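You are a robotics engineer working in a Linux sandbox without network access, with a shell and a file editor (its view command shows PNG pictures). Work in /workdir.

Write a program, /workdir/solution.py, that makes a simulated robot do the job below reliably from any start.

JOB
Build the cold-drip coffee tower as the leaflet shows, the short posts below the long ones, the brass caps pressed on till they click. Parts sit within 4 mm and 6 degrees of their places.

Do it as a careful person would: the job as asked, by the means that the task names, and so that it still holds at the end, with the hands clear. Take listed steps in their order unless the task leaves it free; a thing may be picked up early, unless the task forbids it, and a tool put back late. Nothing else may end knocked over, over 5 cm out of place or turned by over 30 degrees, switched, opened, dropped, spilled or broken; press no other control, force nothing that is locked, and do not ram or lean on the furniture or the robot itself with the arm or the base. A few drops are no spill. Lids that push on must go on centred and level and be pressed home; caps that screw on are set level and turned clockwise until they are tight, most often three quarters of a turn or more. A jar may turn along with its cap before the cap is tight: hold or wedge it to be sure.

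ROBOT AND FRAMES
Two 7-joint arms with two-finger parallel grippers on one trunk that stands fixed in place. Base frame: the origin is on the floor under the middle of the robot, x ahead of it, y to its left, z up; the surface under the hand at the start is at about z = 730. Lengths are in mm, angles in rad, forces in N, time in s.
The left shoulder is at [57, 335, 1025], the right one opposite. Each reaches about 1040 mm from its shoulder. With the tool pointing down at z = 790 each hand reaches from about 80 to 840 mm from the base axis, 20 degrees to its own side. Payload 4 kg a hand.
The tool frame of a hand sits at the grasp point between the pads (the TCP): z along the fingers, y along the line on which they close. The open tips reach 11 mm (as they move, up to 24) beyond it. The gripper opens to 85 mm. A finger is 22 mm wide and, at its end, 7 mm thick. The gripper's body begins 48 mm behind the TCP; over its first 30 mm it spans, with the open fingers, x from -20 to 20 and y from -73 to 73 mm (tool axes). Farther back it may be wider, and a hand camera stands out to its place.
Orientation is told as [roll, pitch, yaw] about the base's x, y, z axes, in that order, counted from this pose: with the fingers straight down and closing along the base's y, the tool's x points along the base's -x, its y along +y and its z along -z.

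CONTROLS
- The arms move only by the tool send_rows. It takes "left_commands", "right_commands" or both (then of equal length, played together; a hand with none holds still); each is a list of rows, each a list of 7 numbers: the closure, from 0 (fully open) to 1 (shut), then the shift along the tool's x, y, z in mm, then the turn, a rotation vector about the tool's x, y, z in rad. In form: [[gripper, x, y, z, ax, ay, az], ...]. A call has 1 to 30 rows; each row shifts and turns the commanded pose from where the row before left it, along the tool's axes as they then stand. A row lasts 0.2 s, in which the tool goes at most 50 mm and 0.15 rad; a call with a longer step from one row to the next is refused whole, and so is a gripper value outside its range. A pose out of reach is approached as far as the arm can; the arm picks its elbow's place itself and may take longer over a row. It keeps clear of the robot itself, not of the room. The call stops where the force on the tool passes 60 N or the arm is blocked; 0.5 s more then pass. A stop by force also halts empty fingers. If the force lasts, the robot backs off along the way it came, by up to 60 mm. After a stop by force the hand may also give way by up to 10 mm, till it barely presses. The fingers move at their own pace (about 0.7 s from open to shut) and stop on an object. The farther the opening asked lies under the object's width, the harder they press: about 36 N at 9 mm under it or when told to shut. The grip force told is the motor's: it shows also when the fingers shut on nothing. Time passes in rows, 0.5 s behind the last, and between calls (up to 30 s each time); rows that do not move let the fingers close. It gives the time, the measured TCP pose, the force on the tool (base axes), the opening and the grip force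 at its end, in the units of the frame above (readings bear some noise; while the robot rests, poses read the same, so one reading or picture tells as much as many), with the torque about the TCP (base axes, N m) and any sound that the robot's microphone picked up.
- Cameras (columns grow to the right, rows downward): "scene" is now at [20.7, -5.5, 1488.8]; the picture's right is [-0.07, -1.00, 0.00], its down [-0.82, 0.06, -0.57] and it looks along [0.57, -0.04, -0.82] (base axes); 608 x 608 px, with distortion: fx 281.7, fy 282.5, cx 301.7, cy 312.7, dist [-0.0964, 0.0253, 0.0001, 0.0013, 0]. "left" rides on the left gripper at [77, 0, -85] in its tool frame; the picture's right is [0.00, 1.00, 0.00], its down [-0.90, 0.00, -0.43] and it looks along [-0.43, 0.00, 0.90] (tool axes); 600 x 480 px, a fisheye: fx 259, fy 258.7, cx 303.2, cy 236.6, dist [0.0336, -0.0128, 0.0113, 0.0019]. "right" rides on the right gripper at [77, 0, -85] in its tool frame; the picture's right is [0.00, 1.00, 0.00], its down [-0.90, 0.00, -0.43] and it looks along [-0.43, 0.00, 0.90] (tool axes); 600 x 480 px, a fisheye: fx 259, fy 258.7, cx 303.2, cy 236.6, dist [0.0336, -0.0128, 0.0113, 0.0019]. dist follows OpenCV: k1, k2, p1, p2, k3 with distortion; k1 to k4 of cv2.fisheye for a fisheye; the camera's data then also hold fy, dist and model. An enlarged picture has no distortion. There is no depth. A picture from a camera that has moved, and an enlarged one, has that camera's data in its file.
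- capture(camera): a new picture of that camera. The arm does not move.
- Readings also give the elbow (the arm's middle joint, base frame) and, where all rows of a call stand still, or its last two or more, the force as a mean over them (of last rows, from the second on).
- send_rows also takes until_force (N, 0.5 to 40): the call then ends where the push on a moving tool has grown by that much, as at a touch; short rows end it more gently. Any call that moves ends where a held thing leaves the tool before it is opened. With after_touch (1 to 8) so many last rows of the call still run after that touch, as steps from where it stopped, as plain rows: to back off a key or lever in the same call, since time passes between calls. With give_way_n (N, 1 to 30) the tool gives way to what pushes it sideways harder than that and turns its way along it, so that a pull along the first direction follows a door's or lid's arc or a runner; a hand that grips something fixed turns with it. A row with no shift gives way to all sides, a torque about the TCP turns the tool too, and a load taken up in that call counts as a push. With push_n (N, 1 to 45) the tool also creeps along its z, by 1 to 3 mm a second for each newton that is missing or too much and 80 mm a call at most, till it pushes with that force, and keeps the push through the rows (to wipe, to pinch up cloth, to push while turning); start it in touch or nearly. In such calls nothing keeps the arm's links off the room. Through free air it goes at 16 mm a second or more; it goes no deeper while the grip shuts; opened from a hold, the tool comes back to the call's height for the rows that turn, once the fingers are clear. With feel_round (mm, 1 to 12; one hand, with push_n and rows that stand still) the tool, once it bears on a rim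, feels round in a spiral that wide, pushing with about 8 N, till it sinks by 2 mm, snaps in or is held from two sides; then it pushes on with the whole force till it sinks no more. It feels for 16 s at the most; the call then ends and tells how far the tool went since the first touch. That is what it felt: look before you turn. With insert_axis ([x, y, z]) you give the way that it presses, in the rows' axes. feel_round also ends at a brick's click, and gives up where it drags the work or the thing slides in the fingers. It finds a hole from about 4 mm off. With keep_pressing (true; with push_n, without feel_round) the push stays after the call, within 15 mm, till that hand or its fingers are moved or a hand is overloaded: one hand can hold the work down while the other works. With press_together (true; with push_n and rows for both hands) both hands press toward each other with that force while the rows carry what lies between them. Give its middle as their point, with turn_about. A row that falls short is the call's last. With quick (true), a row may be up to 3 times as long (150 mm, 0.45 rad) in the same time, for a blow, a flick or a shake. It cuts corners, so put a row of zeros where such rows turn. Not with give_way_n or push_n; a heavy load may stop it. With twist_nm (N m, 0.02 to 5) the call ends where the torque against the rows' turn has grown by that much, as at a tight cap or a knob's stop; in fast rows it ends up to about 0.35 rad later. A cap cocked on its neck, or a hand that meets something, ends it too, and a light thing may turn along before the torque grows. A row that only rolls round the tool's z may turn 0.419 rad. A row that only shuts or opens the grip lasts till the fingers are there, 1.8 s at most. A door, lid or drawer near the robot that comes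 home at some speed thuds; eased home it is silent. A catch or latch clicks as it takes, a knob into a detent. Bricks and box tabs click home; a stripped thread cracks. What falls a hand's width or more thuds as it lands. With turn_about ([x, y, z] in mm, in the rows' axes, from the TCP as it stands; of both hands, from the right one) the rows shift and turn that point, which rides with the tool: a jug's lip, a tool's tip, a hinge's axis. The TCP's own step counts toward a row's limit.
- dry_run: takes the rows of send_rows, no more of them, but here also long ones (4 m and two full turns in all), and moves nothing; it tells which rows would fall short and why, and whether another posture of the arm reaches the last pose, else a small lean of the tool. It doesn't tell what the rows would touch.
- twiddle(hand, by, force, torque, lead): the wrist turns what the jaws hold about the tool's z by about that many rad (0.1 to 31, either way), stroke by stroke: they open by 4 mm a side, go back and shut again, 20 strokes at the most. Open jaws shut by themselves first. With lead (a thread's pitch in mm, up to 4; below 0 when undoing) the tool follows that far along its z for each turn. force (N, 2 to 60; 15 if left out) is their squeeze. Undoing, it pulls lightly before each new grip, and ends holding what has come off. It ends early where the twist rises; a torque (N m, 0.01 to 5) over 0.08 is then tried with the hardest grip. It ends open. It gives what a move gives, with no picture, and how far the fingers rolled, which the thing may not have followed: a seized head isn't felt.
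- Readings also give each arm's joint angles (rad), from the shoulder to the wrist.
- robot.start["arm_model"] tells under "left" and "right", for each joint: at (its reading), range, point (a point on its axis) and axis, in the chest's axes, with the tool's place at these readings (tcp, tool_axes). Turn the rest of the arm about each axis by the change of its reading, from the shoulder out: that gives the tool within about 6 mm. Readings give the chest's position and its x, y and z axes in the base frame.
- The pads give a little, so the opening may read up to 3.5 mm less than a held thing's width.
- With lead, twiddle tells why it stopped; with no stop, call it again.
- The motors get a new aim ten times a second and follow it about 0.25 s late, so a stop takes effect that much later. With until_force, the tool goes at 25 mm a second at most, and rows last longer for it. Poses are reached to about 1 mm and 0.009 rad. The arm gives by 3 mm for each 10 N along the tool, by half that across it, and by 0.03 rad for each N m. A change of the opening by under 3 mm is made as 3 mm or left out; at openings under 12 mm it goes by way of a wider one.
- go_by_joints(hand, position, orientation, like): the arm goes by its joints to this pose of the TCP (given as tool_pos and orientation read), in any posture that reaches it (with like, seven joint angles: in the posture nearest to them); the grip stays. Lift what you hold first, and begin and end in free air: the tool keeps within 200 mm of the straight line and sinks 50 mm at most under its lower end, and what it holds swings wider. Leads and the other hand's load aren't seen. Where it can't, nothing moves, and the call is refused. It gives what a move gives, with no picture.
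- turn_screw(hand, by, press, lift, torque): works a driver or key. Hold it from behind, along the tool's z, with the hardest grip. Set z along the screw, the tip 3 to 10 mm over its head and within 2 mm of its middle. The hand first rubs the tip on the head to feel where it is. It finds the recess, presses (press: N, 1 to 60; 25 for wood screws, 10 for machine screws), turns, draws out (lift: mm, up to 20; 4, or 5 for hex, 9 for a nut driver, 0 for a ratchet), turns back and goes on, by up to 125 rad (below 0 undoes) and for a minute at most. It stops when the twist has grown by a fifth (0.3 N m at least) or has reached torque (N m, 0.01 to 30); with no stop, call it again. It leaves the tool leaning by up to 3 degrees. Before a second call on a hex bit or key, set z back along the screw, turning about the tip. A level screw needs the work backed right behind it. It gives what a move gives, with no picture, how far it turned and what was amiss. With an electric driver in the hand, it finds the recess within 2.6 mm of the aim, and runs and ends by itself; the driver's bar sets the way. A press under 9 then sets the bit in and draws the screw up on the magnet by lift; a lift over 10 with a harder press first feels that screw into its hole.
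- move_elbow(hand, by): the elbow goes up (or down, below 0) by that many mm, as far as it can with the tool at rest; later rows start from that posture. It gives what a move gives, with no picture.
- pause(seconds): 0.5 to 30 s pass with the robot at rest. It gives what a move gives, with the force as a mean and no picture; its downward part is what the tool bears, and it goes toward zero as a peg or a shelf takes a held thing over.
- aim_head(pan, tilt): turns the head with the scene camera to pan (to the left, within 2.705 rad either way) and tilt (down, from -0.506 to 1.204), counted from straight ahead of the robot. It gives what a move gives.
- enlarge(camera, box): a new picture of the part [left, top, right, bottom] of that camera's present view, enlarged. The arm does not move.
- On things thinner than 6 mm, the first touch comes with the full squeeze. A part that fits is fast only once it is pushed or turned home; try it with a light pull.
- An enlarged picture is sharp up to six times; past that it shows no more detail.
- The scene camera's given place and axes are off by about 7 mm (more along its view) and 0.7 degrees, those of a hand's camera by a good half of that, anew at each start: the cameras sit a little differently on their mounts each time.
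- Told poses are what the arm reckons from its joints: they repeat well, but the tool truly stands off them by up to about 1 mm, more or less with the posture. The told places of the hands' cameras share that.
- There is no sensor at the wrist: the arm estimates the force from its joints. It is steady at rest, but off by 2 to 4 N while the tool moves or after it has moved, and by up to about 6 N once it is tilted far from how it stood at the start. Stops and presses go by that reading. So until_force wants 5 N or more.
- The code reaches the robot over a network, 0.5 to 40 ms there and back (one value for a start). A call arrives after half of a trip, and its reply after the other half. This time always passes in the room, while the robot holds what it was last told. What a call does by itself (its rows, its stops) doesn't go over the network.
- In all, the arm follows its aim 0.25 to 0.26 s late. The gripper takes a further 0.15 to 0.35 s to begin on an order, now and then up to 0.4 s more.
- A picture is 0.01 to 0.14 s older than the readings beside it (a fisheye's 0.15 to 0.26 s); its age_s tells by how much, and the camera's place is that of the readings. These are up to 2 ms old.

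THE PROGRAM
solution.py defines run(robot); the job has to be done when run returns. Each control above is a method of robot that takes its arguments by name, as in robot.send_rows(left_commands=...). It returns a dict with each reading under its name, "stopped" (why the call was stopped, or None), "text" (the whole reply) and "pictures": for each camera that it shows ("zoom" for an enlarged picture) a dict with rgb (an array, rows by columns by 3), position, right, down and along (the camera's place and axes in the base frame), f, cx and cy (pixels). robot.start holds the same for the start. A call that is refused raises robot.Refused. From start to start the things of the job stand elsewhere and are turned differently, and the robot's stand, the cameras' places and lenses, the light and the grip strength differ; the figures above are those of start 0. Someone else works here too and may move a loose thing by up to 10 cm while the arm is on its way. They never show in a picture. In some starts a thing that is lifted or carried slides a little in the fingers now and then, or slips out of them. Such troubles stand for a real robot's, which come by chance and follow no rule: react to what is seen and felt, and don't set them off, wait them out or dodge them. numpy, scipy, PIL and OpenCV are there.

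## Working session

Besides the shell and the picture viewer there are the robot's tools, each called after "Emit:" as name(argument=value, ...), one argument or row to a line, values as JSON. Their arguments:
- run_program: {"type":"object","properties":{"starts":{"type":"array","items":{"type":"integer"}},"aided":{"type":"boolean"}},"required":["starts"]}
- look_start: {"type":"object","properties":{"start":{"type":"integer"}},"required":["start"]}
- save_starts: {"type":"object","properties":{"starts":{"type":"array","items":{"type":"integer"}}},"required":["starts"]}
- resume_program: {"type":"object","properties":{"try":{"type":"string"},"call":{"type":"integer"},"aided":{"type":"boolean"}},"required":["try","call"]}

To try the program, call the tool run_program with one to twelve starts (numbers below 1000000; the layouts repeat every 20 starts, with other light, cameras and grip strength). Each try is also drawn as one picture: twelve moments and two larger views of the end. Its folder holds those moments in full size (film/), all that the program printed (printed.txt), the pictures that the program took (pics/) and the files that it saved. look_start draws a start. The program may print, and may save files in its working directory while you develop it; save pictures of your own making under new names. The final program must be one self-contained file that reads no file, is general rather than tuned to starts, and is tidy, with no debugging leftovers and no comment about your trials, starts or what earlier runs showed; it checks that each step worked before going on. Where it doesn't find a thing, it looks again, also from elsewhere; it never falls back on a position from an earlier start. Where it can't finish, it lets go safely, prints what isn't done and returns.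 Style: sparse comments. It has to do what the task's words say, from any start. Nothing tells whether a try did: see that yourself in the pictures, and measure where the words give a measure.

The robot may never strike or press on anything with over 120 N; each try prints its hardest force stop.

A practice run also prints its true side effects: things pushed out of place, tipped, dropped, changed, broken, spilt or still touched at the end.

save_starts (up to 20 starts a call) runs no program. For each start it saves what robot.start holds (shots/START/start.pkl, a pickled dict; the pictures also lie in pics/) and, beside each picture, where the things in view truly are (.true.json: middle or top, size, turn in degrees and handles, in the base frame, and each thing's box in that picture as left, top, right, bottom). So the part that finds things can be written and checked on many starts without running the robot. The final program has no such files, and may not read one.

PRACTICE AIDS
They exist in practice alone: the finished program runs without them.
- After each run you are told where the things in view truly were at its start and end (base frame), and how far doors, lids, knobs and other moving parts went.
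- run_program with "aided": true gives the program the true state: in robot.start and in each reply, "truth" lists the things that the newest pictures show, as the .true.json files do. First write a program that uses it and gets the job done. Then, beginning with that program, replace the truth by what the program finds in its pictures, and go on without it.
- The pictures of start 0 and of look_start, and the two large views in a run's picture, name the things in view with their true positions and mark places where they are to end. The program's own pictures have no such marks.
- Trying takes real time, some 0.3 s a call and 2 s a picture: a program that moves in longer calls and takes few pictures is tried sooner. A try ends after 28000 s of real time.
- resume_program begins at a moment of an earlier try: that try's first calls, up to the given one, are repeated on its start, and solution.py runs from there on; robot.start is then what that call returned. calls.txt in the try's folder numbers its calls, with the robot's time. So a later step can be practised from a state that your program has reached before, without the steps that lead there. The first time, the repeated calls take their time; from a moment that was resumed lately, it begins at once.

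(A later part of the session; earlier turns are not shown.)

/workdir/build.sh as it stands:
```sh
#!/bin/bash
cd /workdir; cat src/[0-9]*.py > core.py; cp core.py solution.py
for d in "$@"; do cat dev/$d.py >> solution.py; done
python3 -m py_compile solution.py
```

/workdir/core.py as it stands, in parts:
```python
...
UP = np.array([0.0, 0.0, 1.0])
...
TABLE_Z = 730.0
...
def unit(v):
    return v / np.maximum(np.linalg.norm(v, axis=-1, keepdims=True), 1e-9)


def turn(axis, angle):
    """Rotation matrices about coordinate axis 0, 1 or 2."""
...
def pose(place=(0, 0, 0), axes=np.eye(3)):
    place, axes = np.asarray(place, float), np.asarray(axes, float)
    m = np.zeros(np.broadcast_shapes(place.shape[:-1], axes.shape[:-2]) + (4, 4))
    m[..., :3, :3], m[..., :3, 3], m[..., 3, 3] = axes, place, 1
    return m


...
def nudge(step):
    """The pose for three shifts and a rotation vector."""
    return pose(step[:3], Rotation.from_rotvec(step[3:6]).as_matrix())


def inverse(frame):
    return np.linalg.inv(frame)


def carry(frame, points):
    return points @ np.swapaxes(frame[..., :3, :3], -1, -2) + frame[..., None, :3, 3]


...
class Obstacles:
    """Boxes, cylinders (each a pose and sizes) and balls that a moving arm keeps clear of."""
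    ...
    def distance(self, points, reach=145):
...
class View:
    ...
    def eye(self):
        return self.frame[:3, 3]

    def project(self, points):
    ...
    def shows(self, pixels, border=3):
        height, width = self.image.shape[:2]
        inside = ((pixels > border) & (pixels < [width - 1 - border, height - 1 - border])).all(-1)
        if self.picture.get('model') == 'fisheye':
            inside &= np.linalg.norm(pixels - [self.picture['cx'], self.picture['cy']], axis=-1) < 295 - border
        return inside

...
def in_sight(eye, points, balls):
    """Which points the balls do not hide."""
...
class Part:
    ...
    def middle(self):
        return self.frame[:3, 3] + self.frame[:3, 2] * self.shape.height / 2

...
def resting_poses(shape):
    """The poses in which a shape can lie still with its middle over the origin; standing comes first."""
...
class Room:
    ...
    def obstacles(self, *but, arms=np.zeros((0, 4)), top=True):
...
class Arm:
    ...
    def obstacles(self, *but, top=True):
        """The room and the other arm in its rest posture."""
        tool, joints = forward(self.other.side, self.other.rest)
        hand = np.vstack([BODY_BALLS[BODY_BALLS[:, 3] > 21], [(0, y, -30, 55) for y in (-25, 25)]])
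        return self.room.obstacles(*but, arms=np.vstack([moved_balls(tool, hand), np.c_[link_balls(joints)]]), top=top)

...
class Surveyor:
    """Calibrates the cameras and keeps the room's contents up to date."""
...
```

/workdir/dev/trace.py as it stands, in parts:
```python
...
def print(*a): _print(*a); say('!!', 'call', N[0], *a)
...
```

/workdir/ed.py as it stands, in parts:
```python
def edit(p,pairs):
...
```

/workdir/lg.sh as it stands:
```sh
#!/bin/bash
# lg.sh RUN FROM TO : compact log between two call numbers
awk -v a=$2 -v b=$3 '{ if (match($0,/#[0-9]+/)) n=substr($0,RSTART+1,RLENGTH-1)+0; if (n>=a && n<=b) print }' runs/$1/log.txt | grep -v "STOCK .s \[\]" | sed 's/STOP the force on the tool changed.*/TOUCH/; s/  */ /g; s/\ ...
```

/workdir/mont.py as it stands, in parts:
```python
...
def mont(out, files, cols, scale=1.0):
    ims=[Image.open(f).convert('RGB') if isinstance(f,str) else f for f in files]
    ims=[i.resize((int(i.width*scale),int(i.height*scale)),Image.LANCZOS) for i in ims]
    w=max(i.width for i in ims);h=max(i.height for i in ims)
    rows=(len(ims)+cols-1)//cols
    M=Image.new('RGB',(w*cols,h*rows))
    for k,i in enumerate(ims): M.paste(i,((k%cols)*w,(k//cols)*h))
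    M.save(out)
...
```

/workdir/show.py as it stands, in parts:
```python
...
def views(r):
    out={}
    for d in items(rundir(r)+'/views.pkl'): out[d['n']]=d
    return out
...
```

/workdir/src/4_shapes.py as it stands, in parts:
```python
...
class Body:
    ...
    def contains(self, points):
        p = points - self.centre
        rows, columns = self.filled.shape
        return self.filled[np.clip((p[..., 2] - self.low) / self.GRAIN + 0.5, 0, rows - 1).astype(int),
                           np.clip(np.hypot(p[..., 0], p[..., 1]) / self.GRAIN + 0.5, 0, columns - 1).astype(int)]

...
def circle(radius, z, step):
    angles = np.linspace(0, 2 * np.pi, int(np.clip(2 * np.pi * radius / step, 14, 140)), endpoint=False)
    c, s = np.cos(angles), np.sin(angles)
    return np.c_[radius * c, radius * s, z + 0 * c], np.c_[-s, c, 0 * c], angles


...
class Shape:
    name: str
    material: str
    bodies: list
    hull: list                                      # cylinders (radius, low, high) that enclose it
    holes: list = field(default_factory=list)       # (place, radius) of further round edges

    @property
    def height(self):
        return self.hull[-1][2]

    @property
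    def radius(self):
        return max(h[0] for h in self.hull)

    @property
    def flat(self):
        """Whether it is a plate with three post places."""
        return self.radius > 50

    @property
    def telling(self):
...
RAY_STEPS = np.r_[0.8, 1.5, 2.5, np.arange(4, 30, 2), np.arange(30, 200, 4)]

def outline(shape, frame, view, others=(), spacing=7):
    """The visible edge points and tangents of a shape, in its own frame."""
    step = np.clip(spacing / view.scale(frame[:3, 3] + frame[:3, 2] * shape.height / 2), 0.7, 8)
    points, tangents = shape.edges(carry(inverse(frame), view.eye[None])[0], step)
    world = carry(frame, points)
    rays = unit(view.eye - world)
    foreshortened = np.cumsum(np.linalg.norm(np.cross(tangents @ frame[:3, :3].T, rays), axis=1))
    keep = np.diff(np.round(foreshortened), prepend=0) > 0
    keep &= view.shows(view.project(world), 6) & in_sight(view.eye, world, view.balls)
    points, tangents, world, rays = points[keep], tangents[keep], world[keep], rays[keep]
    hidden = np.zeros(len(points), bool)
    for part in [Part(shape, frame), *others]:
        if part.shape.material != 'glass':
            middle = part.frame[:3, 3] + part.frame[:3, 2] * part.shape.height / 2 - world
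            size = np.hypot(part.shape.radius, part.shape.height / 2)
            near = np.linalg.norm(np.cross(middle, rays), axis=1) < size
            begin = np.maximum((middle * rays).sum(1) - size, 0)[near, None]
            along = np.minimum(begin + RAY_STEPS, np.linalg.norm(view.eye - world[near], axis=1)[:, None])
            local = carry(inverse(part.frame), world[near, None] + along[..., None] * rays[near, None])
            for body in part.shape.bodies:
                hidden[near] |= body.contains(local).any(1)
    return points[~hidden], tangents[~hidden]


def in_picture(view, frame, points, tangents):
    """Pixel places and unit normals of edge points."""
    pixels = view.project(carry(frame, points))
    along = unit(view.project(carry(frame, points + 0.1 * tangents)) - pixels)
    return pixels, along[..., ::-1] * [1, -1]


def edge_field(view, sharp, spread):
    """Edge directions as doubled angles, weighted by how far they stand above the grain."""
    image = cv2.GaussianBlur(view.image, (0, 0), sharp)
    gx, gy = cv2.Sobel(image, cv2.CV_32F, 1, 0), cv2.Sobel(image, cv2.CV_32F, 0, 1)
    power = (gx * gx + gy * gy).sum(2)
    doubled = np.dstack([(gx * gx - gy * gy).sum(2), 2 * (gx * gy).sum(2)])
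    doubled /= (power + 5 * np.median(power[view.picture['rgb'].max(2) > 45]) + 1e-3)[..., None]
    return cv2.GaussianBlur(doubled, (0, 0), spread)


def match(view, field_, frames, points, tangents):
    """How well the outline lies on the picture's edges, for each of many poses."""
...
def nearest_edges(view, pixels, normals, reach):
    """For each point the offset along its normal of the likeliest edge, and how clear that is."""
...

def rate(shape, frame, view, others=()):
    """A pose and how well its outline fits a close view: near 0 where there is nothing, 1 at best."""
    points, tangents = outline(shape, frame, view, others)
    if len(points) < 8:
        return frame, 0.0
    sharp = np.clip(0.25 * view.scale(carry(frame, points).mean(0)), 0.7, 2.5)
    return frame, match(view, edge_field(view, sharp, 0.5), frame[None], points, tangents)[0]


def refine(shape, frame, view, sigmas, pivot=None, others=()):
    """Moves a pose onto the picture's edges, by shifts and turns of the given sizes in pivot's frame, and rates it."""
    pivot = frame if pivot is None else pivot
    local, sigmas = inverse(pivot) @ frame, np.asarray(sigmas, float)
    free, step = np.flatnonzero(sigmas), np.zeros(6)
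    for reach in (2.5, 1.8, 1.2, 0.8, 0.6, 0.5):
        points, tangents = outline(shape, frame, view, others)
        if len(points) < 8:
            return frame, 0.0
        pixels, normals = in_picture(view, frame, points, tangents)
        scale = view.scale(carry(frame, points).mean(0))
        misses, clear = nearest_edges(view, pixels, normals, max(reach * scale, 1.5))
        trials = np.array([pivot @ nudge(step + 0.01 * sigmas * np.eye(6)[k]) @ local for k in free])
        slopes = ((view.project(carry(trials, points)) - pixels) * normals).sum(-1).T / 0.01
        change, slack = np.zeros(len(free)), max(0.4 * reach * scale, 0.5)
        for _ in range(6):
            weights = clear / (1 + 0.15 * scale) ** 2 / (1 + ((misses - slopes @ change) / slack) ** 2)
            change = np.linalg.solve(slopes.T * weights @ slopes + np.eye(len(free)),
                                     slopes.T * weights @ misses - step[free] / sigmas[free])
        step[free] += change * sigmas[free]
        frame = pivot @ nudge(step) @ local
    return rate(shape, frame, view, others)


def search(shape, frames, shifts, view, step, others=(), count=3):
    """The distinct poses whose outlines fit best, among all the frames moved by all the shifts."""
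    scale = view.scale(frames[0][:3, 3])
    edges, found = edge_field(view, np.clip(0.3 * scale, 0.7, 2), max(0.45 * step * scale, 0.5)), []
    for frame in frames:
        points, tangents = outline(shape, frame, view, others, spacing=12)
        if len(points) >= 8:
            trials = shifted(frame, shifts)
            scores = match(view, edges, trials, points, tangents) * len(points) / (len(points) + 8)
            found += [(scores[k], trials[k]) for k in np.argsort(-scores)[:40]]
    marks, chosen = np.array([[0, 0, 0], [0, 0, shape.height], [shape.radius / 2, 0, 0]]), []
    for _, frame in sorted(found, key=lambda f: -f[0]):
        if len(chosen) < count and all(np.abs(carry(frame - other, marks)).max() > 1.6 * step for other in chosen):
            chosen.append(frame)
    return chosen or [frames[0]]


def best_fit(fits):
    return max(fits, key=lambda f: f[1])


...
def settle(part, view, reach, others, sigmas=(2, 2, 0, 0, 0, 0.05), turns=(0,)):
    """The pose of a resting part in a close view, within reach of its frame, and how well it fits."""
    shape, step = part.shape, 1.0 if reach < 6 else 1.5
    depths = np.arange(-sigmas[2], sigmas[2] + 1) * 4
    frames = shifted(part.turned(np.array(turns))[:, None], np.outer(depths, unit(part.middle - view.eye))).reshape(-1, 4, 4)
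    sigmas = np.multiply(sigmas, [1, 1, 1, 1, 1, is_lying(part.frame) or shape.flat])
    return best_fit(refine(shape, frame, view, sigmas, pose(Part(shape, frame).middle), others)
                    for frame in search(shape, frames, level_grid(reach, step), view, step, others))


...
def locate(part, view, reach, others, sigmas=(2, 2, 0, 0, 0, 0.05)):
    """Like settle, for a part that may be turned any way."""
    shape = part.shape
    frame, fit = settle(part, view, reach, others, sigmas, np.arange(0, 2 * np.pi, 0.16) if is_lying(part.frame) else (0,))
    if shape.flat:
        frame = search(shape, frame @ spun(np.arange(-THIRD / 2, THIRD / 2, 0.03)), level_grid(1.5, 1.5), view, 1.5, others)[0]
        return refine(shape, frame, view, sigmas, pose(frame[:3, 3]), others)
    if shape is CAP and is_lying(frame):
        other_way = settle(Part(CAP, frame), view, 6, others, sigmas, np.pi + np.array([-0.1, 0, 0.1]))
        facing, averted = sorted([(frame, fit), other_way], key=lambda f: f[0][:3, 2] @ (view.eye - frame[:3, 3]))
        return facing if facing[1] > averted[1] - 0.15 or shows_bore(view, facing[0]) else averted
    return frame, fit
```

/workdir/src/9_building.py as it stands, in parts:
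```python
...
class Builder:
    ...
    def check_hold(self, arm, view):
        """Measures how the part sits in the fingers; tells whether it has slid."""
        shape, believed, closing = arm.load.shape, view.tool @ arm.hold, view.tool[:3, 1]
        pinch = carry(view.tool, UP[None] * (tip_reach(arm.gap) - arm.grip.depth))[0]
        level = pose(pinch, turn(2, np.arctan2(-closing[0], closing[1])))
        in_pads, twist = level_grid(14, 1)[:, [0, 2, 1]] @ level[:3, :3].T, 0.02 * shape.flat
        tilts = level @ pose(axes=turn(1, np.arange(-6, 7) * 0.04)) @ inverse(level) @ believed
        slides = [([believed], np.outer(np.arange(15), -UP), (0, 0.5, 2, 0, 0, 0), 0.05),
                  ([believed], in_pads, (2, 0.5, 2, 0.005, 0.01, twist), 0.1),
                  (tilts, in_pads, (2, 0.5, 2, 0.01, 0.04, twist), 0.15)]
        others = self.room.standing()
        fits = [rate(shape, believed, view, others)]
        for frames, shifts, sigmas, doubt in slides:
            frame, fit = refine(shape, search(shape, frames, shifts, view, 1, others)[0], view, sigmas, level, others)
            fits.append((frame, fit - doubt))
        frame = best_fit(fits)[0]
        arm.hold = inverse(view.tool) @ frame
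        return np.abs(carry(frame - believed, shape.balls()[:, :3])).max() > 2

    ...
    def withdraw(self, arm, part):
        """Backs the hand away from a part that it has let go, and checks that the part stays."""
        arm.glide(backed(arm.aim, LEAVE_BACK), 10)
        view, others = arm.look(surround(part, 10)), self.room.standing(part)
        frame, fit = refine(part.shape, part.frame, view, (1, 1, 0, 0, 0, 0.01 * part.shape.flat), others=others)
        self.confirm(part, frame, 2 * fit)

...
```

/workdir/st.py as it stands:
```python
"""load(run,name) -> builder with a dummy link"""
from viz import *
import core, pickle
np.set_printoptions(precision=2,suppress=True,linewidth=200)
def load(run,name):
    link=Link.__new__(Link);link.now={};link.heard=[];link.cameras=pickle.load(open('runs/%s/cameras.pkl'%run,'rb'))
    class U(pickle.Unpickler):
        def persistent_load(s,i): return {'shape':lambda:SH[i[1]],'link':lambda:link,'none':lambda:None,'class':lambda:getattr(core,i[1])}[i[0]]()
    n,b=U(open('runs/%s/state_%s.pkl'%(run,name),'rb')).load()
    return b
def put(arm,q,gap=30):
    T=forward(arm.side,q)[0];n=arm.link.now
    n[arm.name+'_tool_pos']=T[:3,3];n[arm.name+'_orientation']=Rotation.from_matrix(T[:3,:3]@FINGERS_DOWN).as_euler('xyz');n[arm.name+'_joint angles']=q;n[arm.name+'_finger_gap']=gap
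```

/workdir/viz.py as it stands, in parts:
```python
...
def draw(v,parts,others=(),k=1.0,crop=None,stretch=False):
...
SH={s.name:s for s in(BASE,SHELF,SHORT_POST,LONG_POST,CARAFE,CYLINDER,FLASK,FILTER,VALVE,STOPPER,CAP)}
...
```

View /workdir/my/a.png

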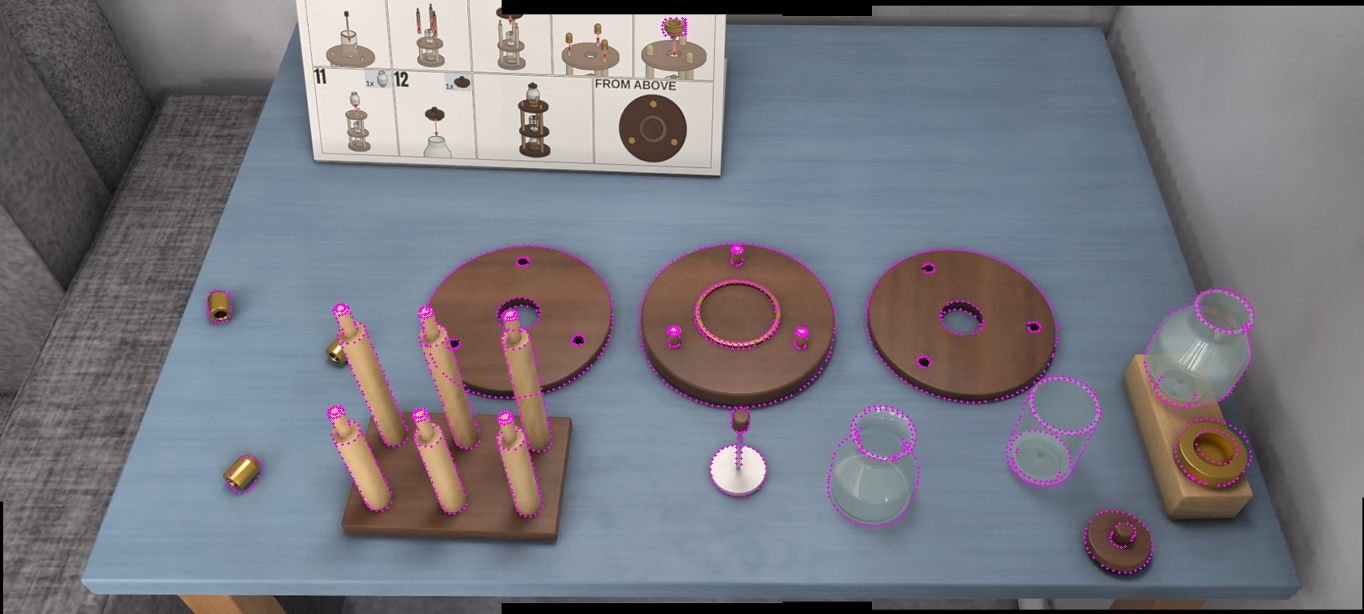

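```bash
cd /workdir && cp -r src old/src5
cat show.py; cat > t21.py <<'E'
from st import *
for s in SH.values():
    print(s.name,[(round(float(np.degrees(np.arccos(r[2,2])))),round(float(Part(s,r).middle[2]),1)) for r in resting_poses(s)])
E
python3 t21.py; ./lg.sh 018_start32 119 175 170 | grep -v "^ *#" | head -40
```

```text
"""show.py RUN n n n ... : draws the fits on those views (n+ = no overlay)"""
from viz import *
import sys,glob
def items(f):
    with open(f,'rb') as g:
        while True:
            try: yield pickle.load(g)
            except EOFError: return
def rundir(r): return sorted(glob.glob('/workdir/runs/%s*'%r))[-1]
def views(r):
    out={}
    for d in items(rundir(r)+'/views.pkl'): out[d['n']]=d
    return out
def view(d):
    p=dict(d['pic']);p['rgb']=cv2.imdecode(p['rgb'],1);v=View(p,d['fix'],d['balls'].astype(float));v.tool=d['tool'];v.parts=[Part(SH[n],f) for n,f in d['parts']];return v
if __name__=='__main__':
    V=views(sys.argv[1]);F=list(items(rundir(sys.argv[1])+'/fits.pkl'));ims=[]
    for a in sys.argv[2:]:
        n=int(a.strip('+'));v=view(V[n]);ps=[Part(SH[f[1]],f[3]) for f in F if n in f[0]] if '+' not in a else []
        oth=[p for p in v.parts if not any(q.shape is p.shape and np.linalg.norm(q.frame[:3,3]-p.frame[:3,3])<30 for q in ps)]
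        ims.append(draw(v,ps,oth+ps,stretch=True))
    mont('my/a.png',ims,min(3,len(ims)))
tower base [(0, 12.0), (180, 8.0), (90, 88.0)]
round shelf [(0, 6.0), (180, 6.0)]
short post [(0, 64.0), (90, 10.0)]
long post [(0, 84.0), (90, 10.0)]
glass carafe [(0, 43.0), (101, 31.9), (180, 42.3)]
glass cylinder [(0, 45.0), (180, 44.3), (90, 26.8)]
water flask [(0, 55.0), (109, 38.1), (180, 55.0), (60, 40.4), (90, 35.5)]
coffee filter [(0, 42.5), (101, 14.9), (180, 42.5)]
drip valve [(0, 24.0), (180, 24.0), (52, 16.5)]
flask stopper [(0, 15.0), (140, 15.0), (180, 15.5), (47, 23.1)]
brass cap [(0, 13.2), (90, 9.4)]
!! DROP 119 short post [531.3 79.3 798.3]
!! call 122 Trouble: the short post slipped out of the fingers.
STATE 2_1 call 122 real 281
 TRUE new place #126 short post [459 125 745] tilt 86 from nearest 95
 SCENE 134
 STOCK 2s ['short post [463 127 740] lying']
!! call 134 Trouble: the brass cap is in the way and cannot be moved.
STATE 2_2 call 134 real 320
 SCENE 145
!! call 145 Trouble: the brass cap is in the way and cannot be moved.
STATE 2_3 call 145 real 373
 SCENE 156
PLAN short post [418 309 744] left cost 4.0 w20 lean 20 head -39 5s
 locate 160 short post [415.7 309.1 744 ] moved [-2.1 0 0 ] rot [0 0 0] 0.86 ERR [-0.3 1.1 0 ] tilt 0/0
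 settle 162 short post [415.6 309.4 744 ] moved [-0.1 0.4 0 ] rot [0 0 0] 0.85 ERR [-0.4 1.4 0 ] tilt 0/0
 settle 165 short post [415.6 309.2 744 ] moved [0 -0.2 0 ] rot [-0.1 0 0 ] 0.73 ERR [-0.5 1.4 0 ] tilt 0/0
 hold 167 short post [415.6 308.9 803.9] moved [0 0 0] rot [0 0 0] 0.72 0.72 0.73 0.73 ERR [-0.4 1.1 -0.1] tilt 0/0
 hold 171 short post [566.6 76.4 789.9] moved [0 0 0] rot [0 0 0] 0.79 0.82 0.82 0.82 ERR [0.5 0.5 -0.1] tilt 0/0
 settle 171 tower base [589.6 4.9 730 ] moved [0.4 -0.4 0 ] rot [0 0 0.1] 0.93 ERR [-0.4 -0.1 -7 ] tilt 0/0
 hold 174 short post [557.4 60.3 775.9] moved [0 0 0] rot [0 0 0] 0.83 0.85 0.88 0.88 ERR [0.3 0.3 -0.1] tilt 0/0
```

```bash
cd /workdir && cat > e1.py <<'E'
from ed import edit
edit('src/4_shapes.py', [
(('def outline(shape', 'def in_picture('), '''def hidden(points, eye, parts):
    """Which points the opaque ones among the parts hide from the eye."""
    rays, covered = unit(eye - points), np.zeros(len(points), bool)
    for part in parts:
        if part.shape.material != 'glass':
            middle, size = part.middle - points, np.hypot(part.shape.radius, part.shape.height / 2)
            near = np.linalg.norm(np.cross(middle, rays), axis=1) < size
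            begin = np.maximum((middle * rays).sum(1) - size, 0)[near, None]
            along = np.minimum(begin + RAY_STEPS, np.linalg.norm(eye - points[near], axis=1)[:, None])
            local = carry(inverse(part.frame), points[near, None] + along[..., None] * rays[near, None])
            for body in part.shape.bodies:
                covered[near] |= body.contains(local).any(1)
    return covered


def silhouette(shape, eye, step):
    """The edge points and tangents that a shape shows to an eye, all in its own frame."""
    points, tangents = shape.edges(eye, np.clip(step, 0.7, 8))
    foreshortened = np.cumsum(np.linalg.norm(np.cross(tangents, unit(eye - points)), axis=1))
    keep = np.diff(np.round(foreshortened), prepend=0) > 0
    keep[keep] = ~hidden(points[keep], eye, [Part(shape, pose())])
    return points[keep], tangents[keep]


def outline(shape, frame, view, others=(), spacing=7):
    """The part of a shape's silhouette that a view shows, in the shape's own frame."""
    step = spacing / view.scale(Part(shape, frame).middle)
    points, tangents = silhouette(shape, carry(inverse(frame), view.eye[None])[0], step)
    world = carry(frame, points)
    keep = view.shows(view.project(world), 6) & in_sight(view.eye, world, view.balls)
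    keep[keep] = ~hidden(world[keep], view.eye, others)
    return points[keep], tangents[keep]


'''),
(('def refine(shape', 'def search(shape'), '''def refine(shape, frame, views, sigmas, pivot=None, others=()):
    """Moves a pose onto the pictures' edges, by shifts and turns of the given sizes in pivot's frame, and rates it."""
    pivot = frame if pivot is None else pivot
    local, sigmas = inverse(pivot) @ frame, np.asarray(sigmas, float)
    free, step = np.flatnonzero(sigmas), np.zeros(6)
    for reach in (2.5, 1.8, 1.2, 0.8, 0.6, 0.5):
        trials, rows = np.array([pivot @ nudge(step + 0.01 * sigmas * np.eye(6)[k]) @ local for k in free]), []
        for view in views:
            points, tangents = outline(shape, frame, view, others)
            if len(points) >= 8:
                pixels, normals = in_picture(view, frame, points, tangents)
                scale = view.scale(carry(frame, points).mean(0))
                misses, clear = nearest_edges(view, pixels, normals, max(reach * scale, 1.5))
                rows.append(np.c_[misses, clear / (1 + 0.15 * scale) ** 2, np.full(len(points), max(0.4 * reach * scale, 0.5)),
                                  ((view.project(carry(trials, points)) - pixels) * normals).sum(-1).T / 0.01])
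        if not rows:
            return frame, 0.0
        rows, change = np.vstack(rows), np.zeros(len(free))
        (misses, trust, slack), slopes = rows[:, :3].T, rows[:, 3:]
        for _ in range(6):
            weights = trust / (1 + ((misses - slopes @ change) / slack) ** 2)
            change = np.linalg.solve(slopes.T * weights @ slopes + np.eye(len(free)),
                                     slopes.T * weights @ misses - step[free] / sigmas[free])
        step[free] += change * sigmas[free]
        frame = pivot @ nudge(step) @ local
    return frame, rate(shape, frame, views, others)


'''),
(('def rate(shape', 'def refine(shape'), '''def rate(shape, frame, views, others=()):
    """How well a pose's outline fits close views: near 0 where there is nothing, 1 at best."""
    total, count = 0.0, 0
    for view in views:
        points, tangents = outline(shape, frame, view, others)
        if len(points) >= 8:
            sharp = np.clip(0.25 * view.scale(carry(frame, points).mean(0)), 0.7, 2.5)
            total += match(view, edge_field(view, sharp, 0.5), frame[None], points, tangents)[0] * len(points)
            count += len(points)
    return total / max(count, 1)


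'''),
('refine(shape, frame, view, sigmas, pose(Part', 'refine(shape, frame, [view], sigmas, pose(Part'),
('refine(shape, frame, view, sigmas, pose(frame', 'refine(shape, frame, [view], sigmas, pose(frame'),
])
edit('src/9_building.py', [
('fits = [rate(shape, believed, view, others)]', 'fits = [(believed, rate(shape, believed, [view], others))]'),
('others)[0], view, sigmas, level, others)', 'others)[0], [view], sigmas, level, others)'),
('refine(part.shape, part.frame, view, (1', 'refine(part.shape, part.frame, [view], (1'),
])
E
cat ed.py; python3 e1.py && cat >> src/4_shapes.py <<'E'
POLAR_STEP = np.radians(6)


def attitude(shape, middles, axes):
    """Poses with these middles and axes; their x axes point downward."""
    turns = turn(2, np.arctan2(axes[..., 1], axes[..., 0])) @ turn(1, np.arccos(np.clip(axes[..., 2], -1, 1)))
    return pose(middles - axes * shape.height / 2, turns)


class Matcher:
    """Scores a shape in any attitude near a place on those edges of a view that other parts do not explain."""

    def __init__(self, shape, place, view, others):
        self.shape, self.view, self.scale = shape, view, view.scale(place)
        eyes = turn(1, np.arange(31) * POLAR_STEP)[:, :, 2] * np.linalg.norm(view.eye - place) + UP * shape.height / 2
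        self.outlines = [silhouette(replace(shape, holes=[]), eye, (shape.radius + shape.height / 2) / 9) for eye in eyes]
        free = np.ones(view.image.shape[:2], np.uint8)
        for other in others:
            if np.linalg.norm(other.middle - place) < 400:
                for pixel in view.project(carry(other.frame, outline(other.shape, other.frame, view, others, 4)[0])):
                    cv2.circle(free, tuple(np.int32(pixel)), int(self.scale + 3), 0, -1)
        self.edges = edge_field(view, np.clip(0.3 * self.scale, 0.7, 2), 0.5, FLOOR) * free[..., None]

    def scores(self, middles, axes, spread):
        edges, scores = cv2.GaussianBlur(self.edges, (0, 0), spread * self.scale), np.zeros(len(middles))
        sight = unit(self.view.eye - middles)
        cosine = np.clip((sight * axes).sum(1, keepdims=True), -1, 1)
        across = unit(sight - cosine * axes)
        frames = pose(middles - axes * self.shape.height / 2, np.stack([across, np.cross(axes, across), axes], -1))
        kinds = np.round(np.arccos(cosine[:, 0]) / POLAR_STEP).astype(int)
        for k in np.unique(kinds):
            scores[kinds == k] = match(self.view, edges, frames[kinds == k], *self.outlines[k])
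        return scores


FLOOR = 15
def likely_poses(part, views, others, obstacles):
    """Distinct poses in any attitude near a part's own, bred by how well they fit all the views."""
    shape, rng = part.shape, np.random.default_rng(0)
    matchers, size = [Matcher(shape, part.middle, view, others) for view in views], np.hypot(shape.radius, shape.height / 2)
    middles = part.middle + rng.normal(0, 8 + size / 8, (60000, 3))
    axes = unit(rng.normal(size=middles.shape) + rng.choice([-6, 0, 0, 6], (len(middles), 1)) * part.frame[:3, 2])
    for spread in np.array([3, 2.5, 2, 1.5, 1.1, 0.8, 0.6]) * (0.6 + size / 100):
        frames = attitude(shape, middles, axes)
        free = (carry(frames, shape.rims)[..., 2].min(1) > TABLE_Z - 2 - spread) \
            & (obstacles.distance(carry(frames, np.outer([0.2, 0.5, 0.8], UP * shape.height)), 10).min(1) > -spread)
        middles, axes = middles[free], axes[free]
        order = np.argsort(-sum(matcher.scores(middles, axes, spread) for matcher in matchers))
        cells = np.round(np.c_[middles, axes * size][order] / (3 * spread + 3))
        best = order[np.sort(np.unique(cells, axis=0, return_index=True)[1])[:120]]
        parents = middles[best], axes[best]
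        middles = np.vstack([parents[0], np.repeat(parents[0], 80, 0) + rng.normal(0, 1.2 * spread, (80 * len(best), 3))])
        axes = np.vstack([parents[1], unit(np.repeat(parents[1], 80, 0) + rng.normal(0, 1.6 * spread / size, (80 * len(best), 3)))])
    chosen = []
    for middle, axis in zip(*parents):
        if all(np.linalg.norm(middle - m) + size * np.linalg.norm(axis - a) > 10 for m, a in chosen):
            chosen.append((middle, axis))
    return [attitude(shape, middle, way * axis) for k, (middle, axis) in enumerate(chosen[:5]) for way in (1, -1)[:1 + (k < 2)]]


def pin_down(part, views, others, obstacles):
    """The pose of a part that may lie in any attitude, from views of several sides, and how well it fits."""
    shape, fits = part.shape, []
    for frame in likely_poses(part, views, others, obstacles):
        for _ in range(2):
            frame, fit = refine(replace(shape, holes=[]), frame, views, (3, 3, 3, 0.05, 0.05, 0), frame @ pose(UP * shape.height / 2), others)
        fits.append((frame, fit))
    frame, fit = best_fit(fits)
    pin_down.fits = fits
    middle, axis = Part(shape, frame).middle, frame[:3, 2]
    return attitude(shape, middle, axis), fit


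E
python3 - <<'E'
from ed import edit
edit('src/4_shapes.py', [
('def edge_field(view, sharp, spread):','def edge_field(view, sharp, spread, floor=5):'),
('power + 5 * np.median','power + floor * np.median'),
('''    @property
    def flat(self):''','''    @property
    def rims(self):
        """Points round the ends of its hull."""
        return np.vstack([circle(radius, z, 30)[0] for radius, low, high in self.hull for z in (low, high)])

    @property
    def flat(self):'''),
])
E
tail -5 src/4_shapes.py | cat -A | tail -4; ./build.sh; grep -n "DROP\|SCENE\|locate\|STOCK" runs/018_start3[2346]/log.txt | grep -A4 DROP | cut -c1-190 | grep -v "^--" | sed 's/runs.018_start//; s/.log.txt//' | awk '/DROP/{d=$0;s="";next} /SCENE/{s=$NF} /locate/ && /tilt [1-9]/ {print d; print "   scene",s,$0}' | head -60
```

```text
def edit(p,pairs):
    s=open(p).read()
    for a,b in pairs:
        if isinstance(a,tuple):
            i=s.index(a[0]);j=s.index(a[1],i) if a[1] else len(s);s=s[:i]+b+s[j:]
        else:
            assert a in s,(p,a);s=s.replace(a,b)
    open(p,'w').write(s)
    middle, axis = Part(shape, frame).middle, frame[:3, 2]$
    return attitude(shape, middle, axis), fit$
$
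$
32:238:!! DROP 268 glass cylinder [571.9 -85.1 842.6]
   scene 283 32:250:    locate 286 glass cylinder [ 520.6 -145.9  756.8] moved [ 3.7 -1.9  0. ] rot [ 0.  -0.  -1.2] 0.42 ERR [ 0.6 -0.6 -0.2] tilt 90/90
32:485:!! DROP 533 round shelf [636.2 238.5 791.8]
   scene 548 32:528:    locate 574 brass cap [624.8 377.2 739.4] moved [ -9.8 -19.9   0. ] rot [ -0.   -0.  175.9] 0.91 ERR [-0.3  0.4  0.4] tilt 90/90
32:756:!! DROP 845 water flask [ 563.3 -120.3  843.5]
   scene 860 32:768:    locate 863 water flask [ 611.9 -127.1  742.8] moved [-0.6  6.9  0. ] rot [ -0.   -0.  -13.2] 0.25 ERR [1.9 3.  5.4] tilt 90/60
33:61:!! DROP 64 glass carafe [610.6 -51.8 801.8]
   scene 77 33:74:    locate 80 glass carafe [428.1 -44.7 730. ] moved [-1.9  5.3  0. ] rot [0. 0. 0.] 0.04 ERR [-105.9  -11.7   11. ] tilt 92/0
33:511:!! DROP 510 glass cylinder [ 565.5 -205.5  804.9]
   scene 523 33:523:    locate 526 glass cylinder [ 564.3 -252.4  756.8] moved [-0.7  0.1  0. ] rot [0.  0.  0.2] 0.54 ERR [-0.5 -0.4 -0.2] tilt 90/90
33:511:!! DROP 510 glass cylinder [ 565.5 -205.5  804.9]
   scene 523 33:548:    locate 548 glass cylinder [ 595.7 -236.4  754.7] moved [0.7 2.6 0. ] rot [ 0.  -0.   0.6] 0.59 ERR [-0.3  0.1 -2.3] tilt 90/90
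33:1632:!! DROP 1632 drip valve [ 627.5 -101.7  981.4]
   scene 1645 33:1645:    locate 1648 drip valve [626.7 -96.7 731.6] moved [-3.3 -0.5  0. ] rot [ 0.   0.  -0.3] 0.96 ERR [-1.4  0.5 -0.5] tilt 51/52
33:1683:!! DROP 1681 water flask [ 693.1   94.5 1033.4]
   scene 1694 33:1696:    locate 1698 water flask [870.5 147.7 785.9] moved [2.4 3.1 0. ] rot [-0.  -0.   0.9] 0.35 ERR [-1.5 -1.9 -3.9] tilt 59/109
34:61:!! DROP 64 glass carafe [ 652.8 -131.6  793.9]
   scene 77 34:73:    locate 80 glass carafe [ 630.2 -111.6  730. ] moved [-12.3   3.1   0. ] rot [0. 0. 0.] 0.34 ERR [-9.8  9.4 -8. ] tilt 19/0
34:876:!! DROP 864 brass cap [470.6 119.9 796.7]
   scene 878 34:889:    locate 881 brass cap [590.  414.9 739.4] moved [-19.3 -17.9   0. ] rot [   0.     0.  -179.1] 0.44 ERR [-87.4 163.8   0.4] tilt 90/90
34:993:!! DROP 988 brass cap [599.4 437.  798.6]
   scene 1003 34:1006:    locate 1006 brass cap [597.2 421.  739.4] moved [ 0.4 -1.4  0. ] rot [-0.  -0.  -1.8] 0.97 ERR [-104.   162.4    0.4] tilt 90/90
34:993:!! DROP 988 brass cap [599.4 437.  798.6]
   scene 1003 34:1031:    locate 1029 brass cap [741.1 160.4 739.2] moved [-0.2 -0.4  0. ] rot [-0.  -0.   0.5] 0.96 ERR [ 39.8 -98.7   0.2] tilt 90/90
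34:1066:!! DROP 1060 drip valve [ 605.2 -233.2  862.8]
   scene 1073 34:1079:    locate 1076 drip valve [ 607.2 -119.6  730. ] moved [14.7 -2.   0. ] rot [0. 0. 0.] 0.45 ERR [-9.8  1.4  0. ] tilt 180/0
36:58:!! DROP 65 glass carafe [582.1 -88.9 790.8]
   scene 80 36:70:    locate 83 glass carafe [ 592.9 -145.3  770. ] moved [ 0.5 -1.4  0. ] rot [0.  0.  2.5] 0.43 ERR [-0.3 -1.8 -0.1] tilt 101/101
36:113:!! DROP 120 short post [607.3 135.5 793.8]
   scene 135 36:126:    locate 139 short post [744.2 100.  740. ] moved [117.1 -38.3   0. ] rot [  -0.    -0.  -175.9] 0.52 ERR [-4.9  1.3  0. ] tilt 90/90
36:113:!! DROP 120 short post [607.3 135.5 793.8]
   scene 135 36:130:    locate 142 short post [625.4 127.7 740. ] moved [-118.8   27.7    0. ] rot [   0.     0.  -179.1] 0.82 ERR [ 0.8 -0.7  0. ] tilt 90/90
36:946:!! DROP 973 brass cap [477.4 382.7 784.2]
   scene 988 36:958:    locate 991 brass cap [490.3 392.4 739.4] moved [-17.8 -10.2   0. ] rot [  -0.     0.  -170.2] 0.86 ERR [ 1.  -0.4  0.4] tilt 90/90
36:946:!! DROP 973 brass cap [477.4 382.7 784.2]
   scene 988 36:962:    locate 994 brass cap [490.2 392.2 739.4] moved [-0.1 -0.2  0. ] rot [0.  0.  0.5] 0.92 ERR [ 0.9 -0.5  0.4] tilt 90/90
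36:1034:!! DROP 1065 brass cap [461.8 344.5 783.9]
   scene 1082 36:1047:    locate 1085 brass cap [460.2 343.9 739.4] moved [ 0.  -2.8  0. ] rot [-0.   0.  13.1] 0.92 ERR [-188.8  562.2    0.4] tilt 90/90
36:1034:!! DROP 1065 brass cap [461.8 344.5 783.9]
   scene 1082 36:1051:    locate 1088 brass cap [460.4 344.  739.4] moved [0.2 0.1 0. ] rot [ 0.  -0.   0.4] 0.93 ERR [-188.5  562.4    0.4] tilt 90/90
36:1137:!! DROP 1173 brass cap [ 659.2 -121.2  933.9]
   scene 1188 36:1152:    locate 1195 brass cap [769.4  67.3 739.4] moved [1.1 0.6 0. ] rot [0.  0.  3.6] 0.91 ERR [103.3 283.1   0.4] tilt 90/90
36:1277:!! DROP 1342 water flask [ 692.3 -190.5  932.2]
   scene 1357 36:1289:    locate 1360 water flask [ 689.6 -170.6  765.5] moved [24.1 20.9  0. ] rot [-0.   0.  26.3] 0.65 ERR [-0.7 -1.2 -0.5] tilt 90/90
36:1277:!! DROP 1342 water flask [ 692.3 -190.5  932.2]
   scene 1357 36:1294:    locate 1364 water flask [ 689.5 -171.   765.5] moved [-0.1 -0.5  0. ] rot [-0.  0. -0.] 0.63 ERR [-0.8 -1.7 -0.5] tilt 90/90
```

```bash
cd /workdir && cat > t22.py <<'E'
"""pin_down on scene + first hand view after each drop of run 018"""
from show import *
import re,core
np.set_printoptions(precision=1,suppress=True,linewidth=200)
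CASES=[('32',134,'short post',[459,125]),('32',283,'glass cylinder',[483,-171]),('32',438,'long post',[606,203]),('32',600,'brass cap',[732,6]),('32',860,'water flask',[646,-99]),
('33',77,'glass carafe',[534,-33]),('33',523,'glass cylinder',[565,-297]),('33',800,'long post',[576,157]),('33',1645,'drip valve',[628,-116]),('33',1694,'water flask',[842,107]),
('34',77,'glass carafe',[640,-121]),('34',765,'round shelf',[670,62]),('34',1073,'drip valve',[617,-121]),('36',80,'glass carafe',[608,-183]),('36',135,'short post',[687,114]),('36',988,'brass cap',[501,399]),('36',1357,'water flask',[666,-120])]
if __name__=='__main__':
  C={};ims=[];rng=np.random.default_rng(1)
  sel=[int(a) for a in sys.argv[1:]] or range(len(CASES))
  for i in sel:
    r,n,name,xy=CASES[i]
    if r not in C: C={r:views('018_start'+r)}
    V=C[r];o=min([o for o in V[n]['truth'] if o['name']==name],key=lambda o:np.linalg.norm(np.array(o['centre'][:2])-xy));c=np.array(o['centre'],float)
    vs=[view(V[n])]
    for k in sorted(V):
        if n<k<n+30 and V[k]['arm']!='scene' and not V[k]['load'] and len(vs)<2:
            v=view(V[k])
            if v.shows(v.project(c[None]),30)[0]: vs.append(v)
    others=[p for p in vs[-1].parts if not(p.shape.name==name and np.linalg.norm(p.middle-c)<70)]
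    sh=SH[name];part=Part(sh,attitude(sh,c+rng.normal(0,8,3),unit(rng.normal(size=3))))
    ob=Obstacles([],[(p.frame,*h) for p in others for h in p.shape.hull])
    t=time.time();f,fit=pin_down(part,vs,others,ob);p=Part(sh,f)
    print(i,r,n,name,len(vs),'%.0fs'%(time.time()-t),'err',p.middle-c,'tilt',o['tilt'],'%.0f'%np.degrees(np.arccos(f[2,2])),'fit %.2f'%fit,' '.join('%.2f'%g[1] for g in pin_down.fits),flush=True)
    ims+=[draw(v,[p],others,crop=200,stretch=True).resize((200,200)) for v in (vs[0],vs[-1])]
  mont('my/a.png',ims,8)
E
python3 t22.py
```

```text
0 32 134 short post 1 6s err [0.9 1.6 0.1] tilt 86 86 fit 0.83 0.82 0.55 0.80 0.47 0.83 0.76 0.76
1 32 283 glass cylinder 2 8s err [ -5.5 -26.3  44. ] tilt 90 115 fit 0.19 0.19 0.12 0.18 0.09 0.17 0.16 0.17
2 32 438 long post 2 6s err [-0.4  0.   0.9] tilt 90 90 fit 0.87 0.87 0.53 0.87 0.52 0.82 0.82 0.84
3 32 600 brass cap 1 5s err [ 16.9 -16.9  20.9] tilt 90 136 fit 0.60 0.48 0.19 0.59 0.20 0.48 0.48 0.60
4 32 860 water flask 2 8s err [ 0.5 -0.4 -2.6] tilt 90 90 fit 0.46 0.46 0.13 0.41 0.19 0.25 0.35 0.40
5 33 77 glass carafe 1 5s err [39.6 47.6 28.3] tilt 92 112 fit 0.47 0.47 0.10 0.45 0.11 0.40 0.42 0.46
6 33 523 glass cylinder 2 7s err [-0.4 -0.8  0.5] tilt 90 90 fit 0.49 0.49 0.15 0.21 0.08 0.27 0.18 0.17
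7 33 800 long post 2 7s err [ 0.5 -1.2  0.7] tilt 82 81 fit 0.86 0.86 0.65 0.60 0.51 0.65 0.62 0.54
8 33 1645 drip valve 2 7s err [-1.1  0.5 -0.8] tilt 51 51 fit 0.84 0.60 0.03 0.51 0.04 0.82 0.84 0.67
9 33 1694 water flask 2 8s err [  2.2 -18.3  29.4] tilt 59 40 fit 0.39 0.39 0.09 0.34 0.07 0.36 0.34 0.35
10 34 77 glass carafe 2 8s err [-0.7  1.9 -0.8] tilt 19 19 fit 0.53 0.53 0.00 0.43 0.08 0.43 0.39 0.36
11 34 765 round shelf 2 7s err [-1.9 -0.5  2.8] tilt 65 115 fit 0.67 0.62 0.53 0.67 0.65 0.64 0.52 0.56
12 34 1073 drip valve 2 7s err [ 0.5  1.1 -4.3] tilt 180 178 fit 0.87 0.87 0.41 0.85 0.39 0.65 0.57 0.81
13 36 80 glass carafe 2 8s err [-0.3 -1.1 -0.4] tilt 101 99 fit 0.46 0.46 0.04 0.24 0.08 0.20 0.19 0.15
14 36 135 short post 2 7s err [ 0.6 -0.   0.2] tilt 90 91 fit 0.87 0.87 0.50 0.78 0.51 0.52 0.87 0.60
15 36 988 brass cap 2 7s err [-6.8 -3.5  4.5] tilt 90 78 fit 0.85 0.84 0.80 0.79 0.45 0.79 0.66 0.85
16 36 1357 water flask 2 7s err [-0.4 -1.3  1.3] tilt 90 91 fit 0.59 0.59 0.37 0.59 0.20 0.36 0.31 0.52
```

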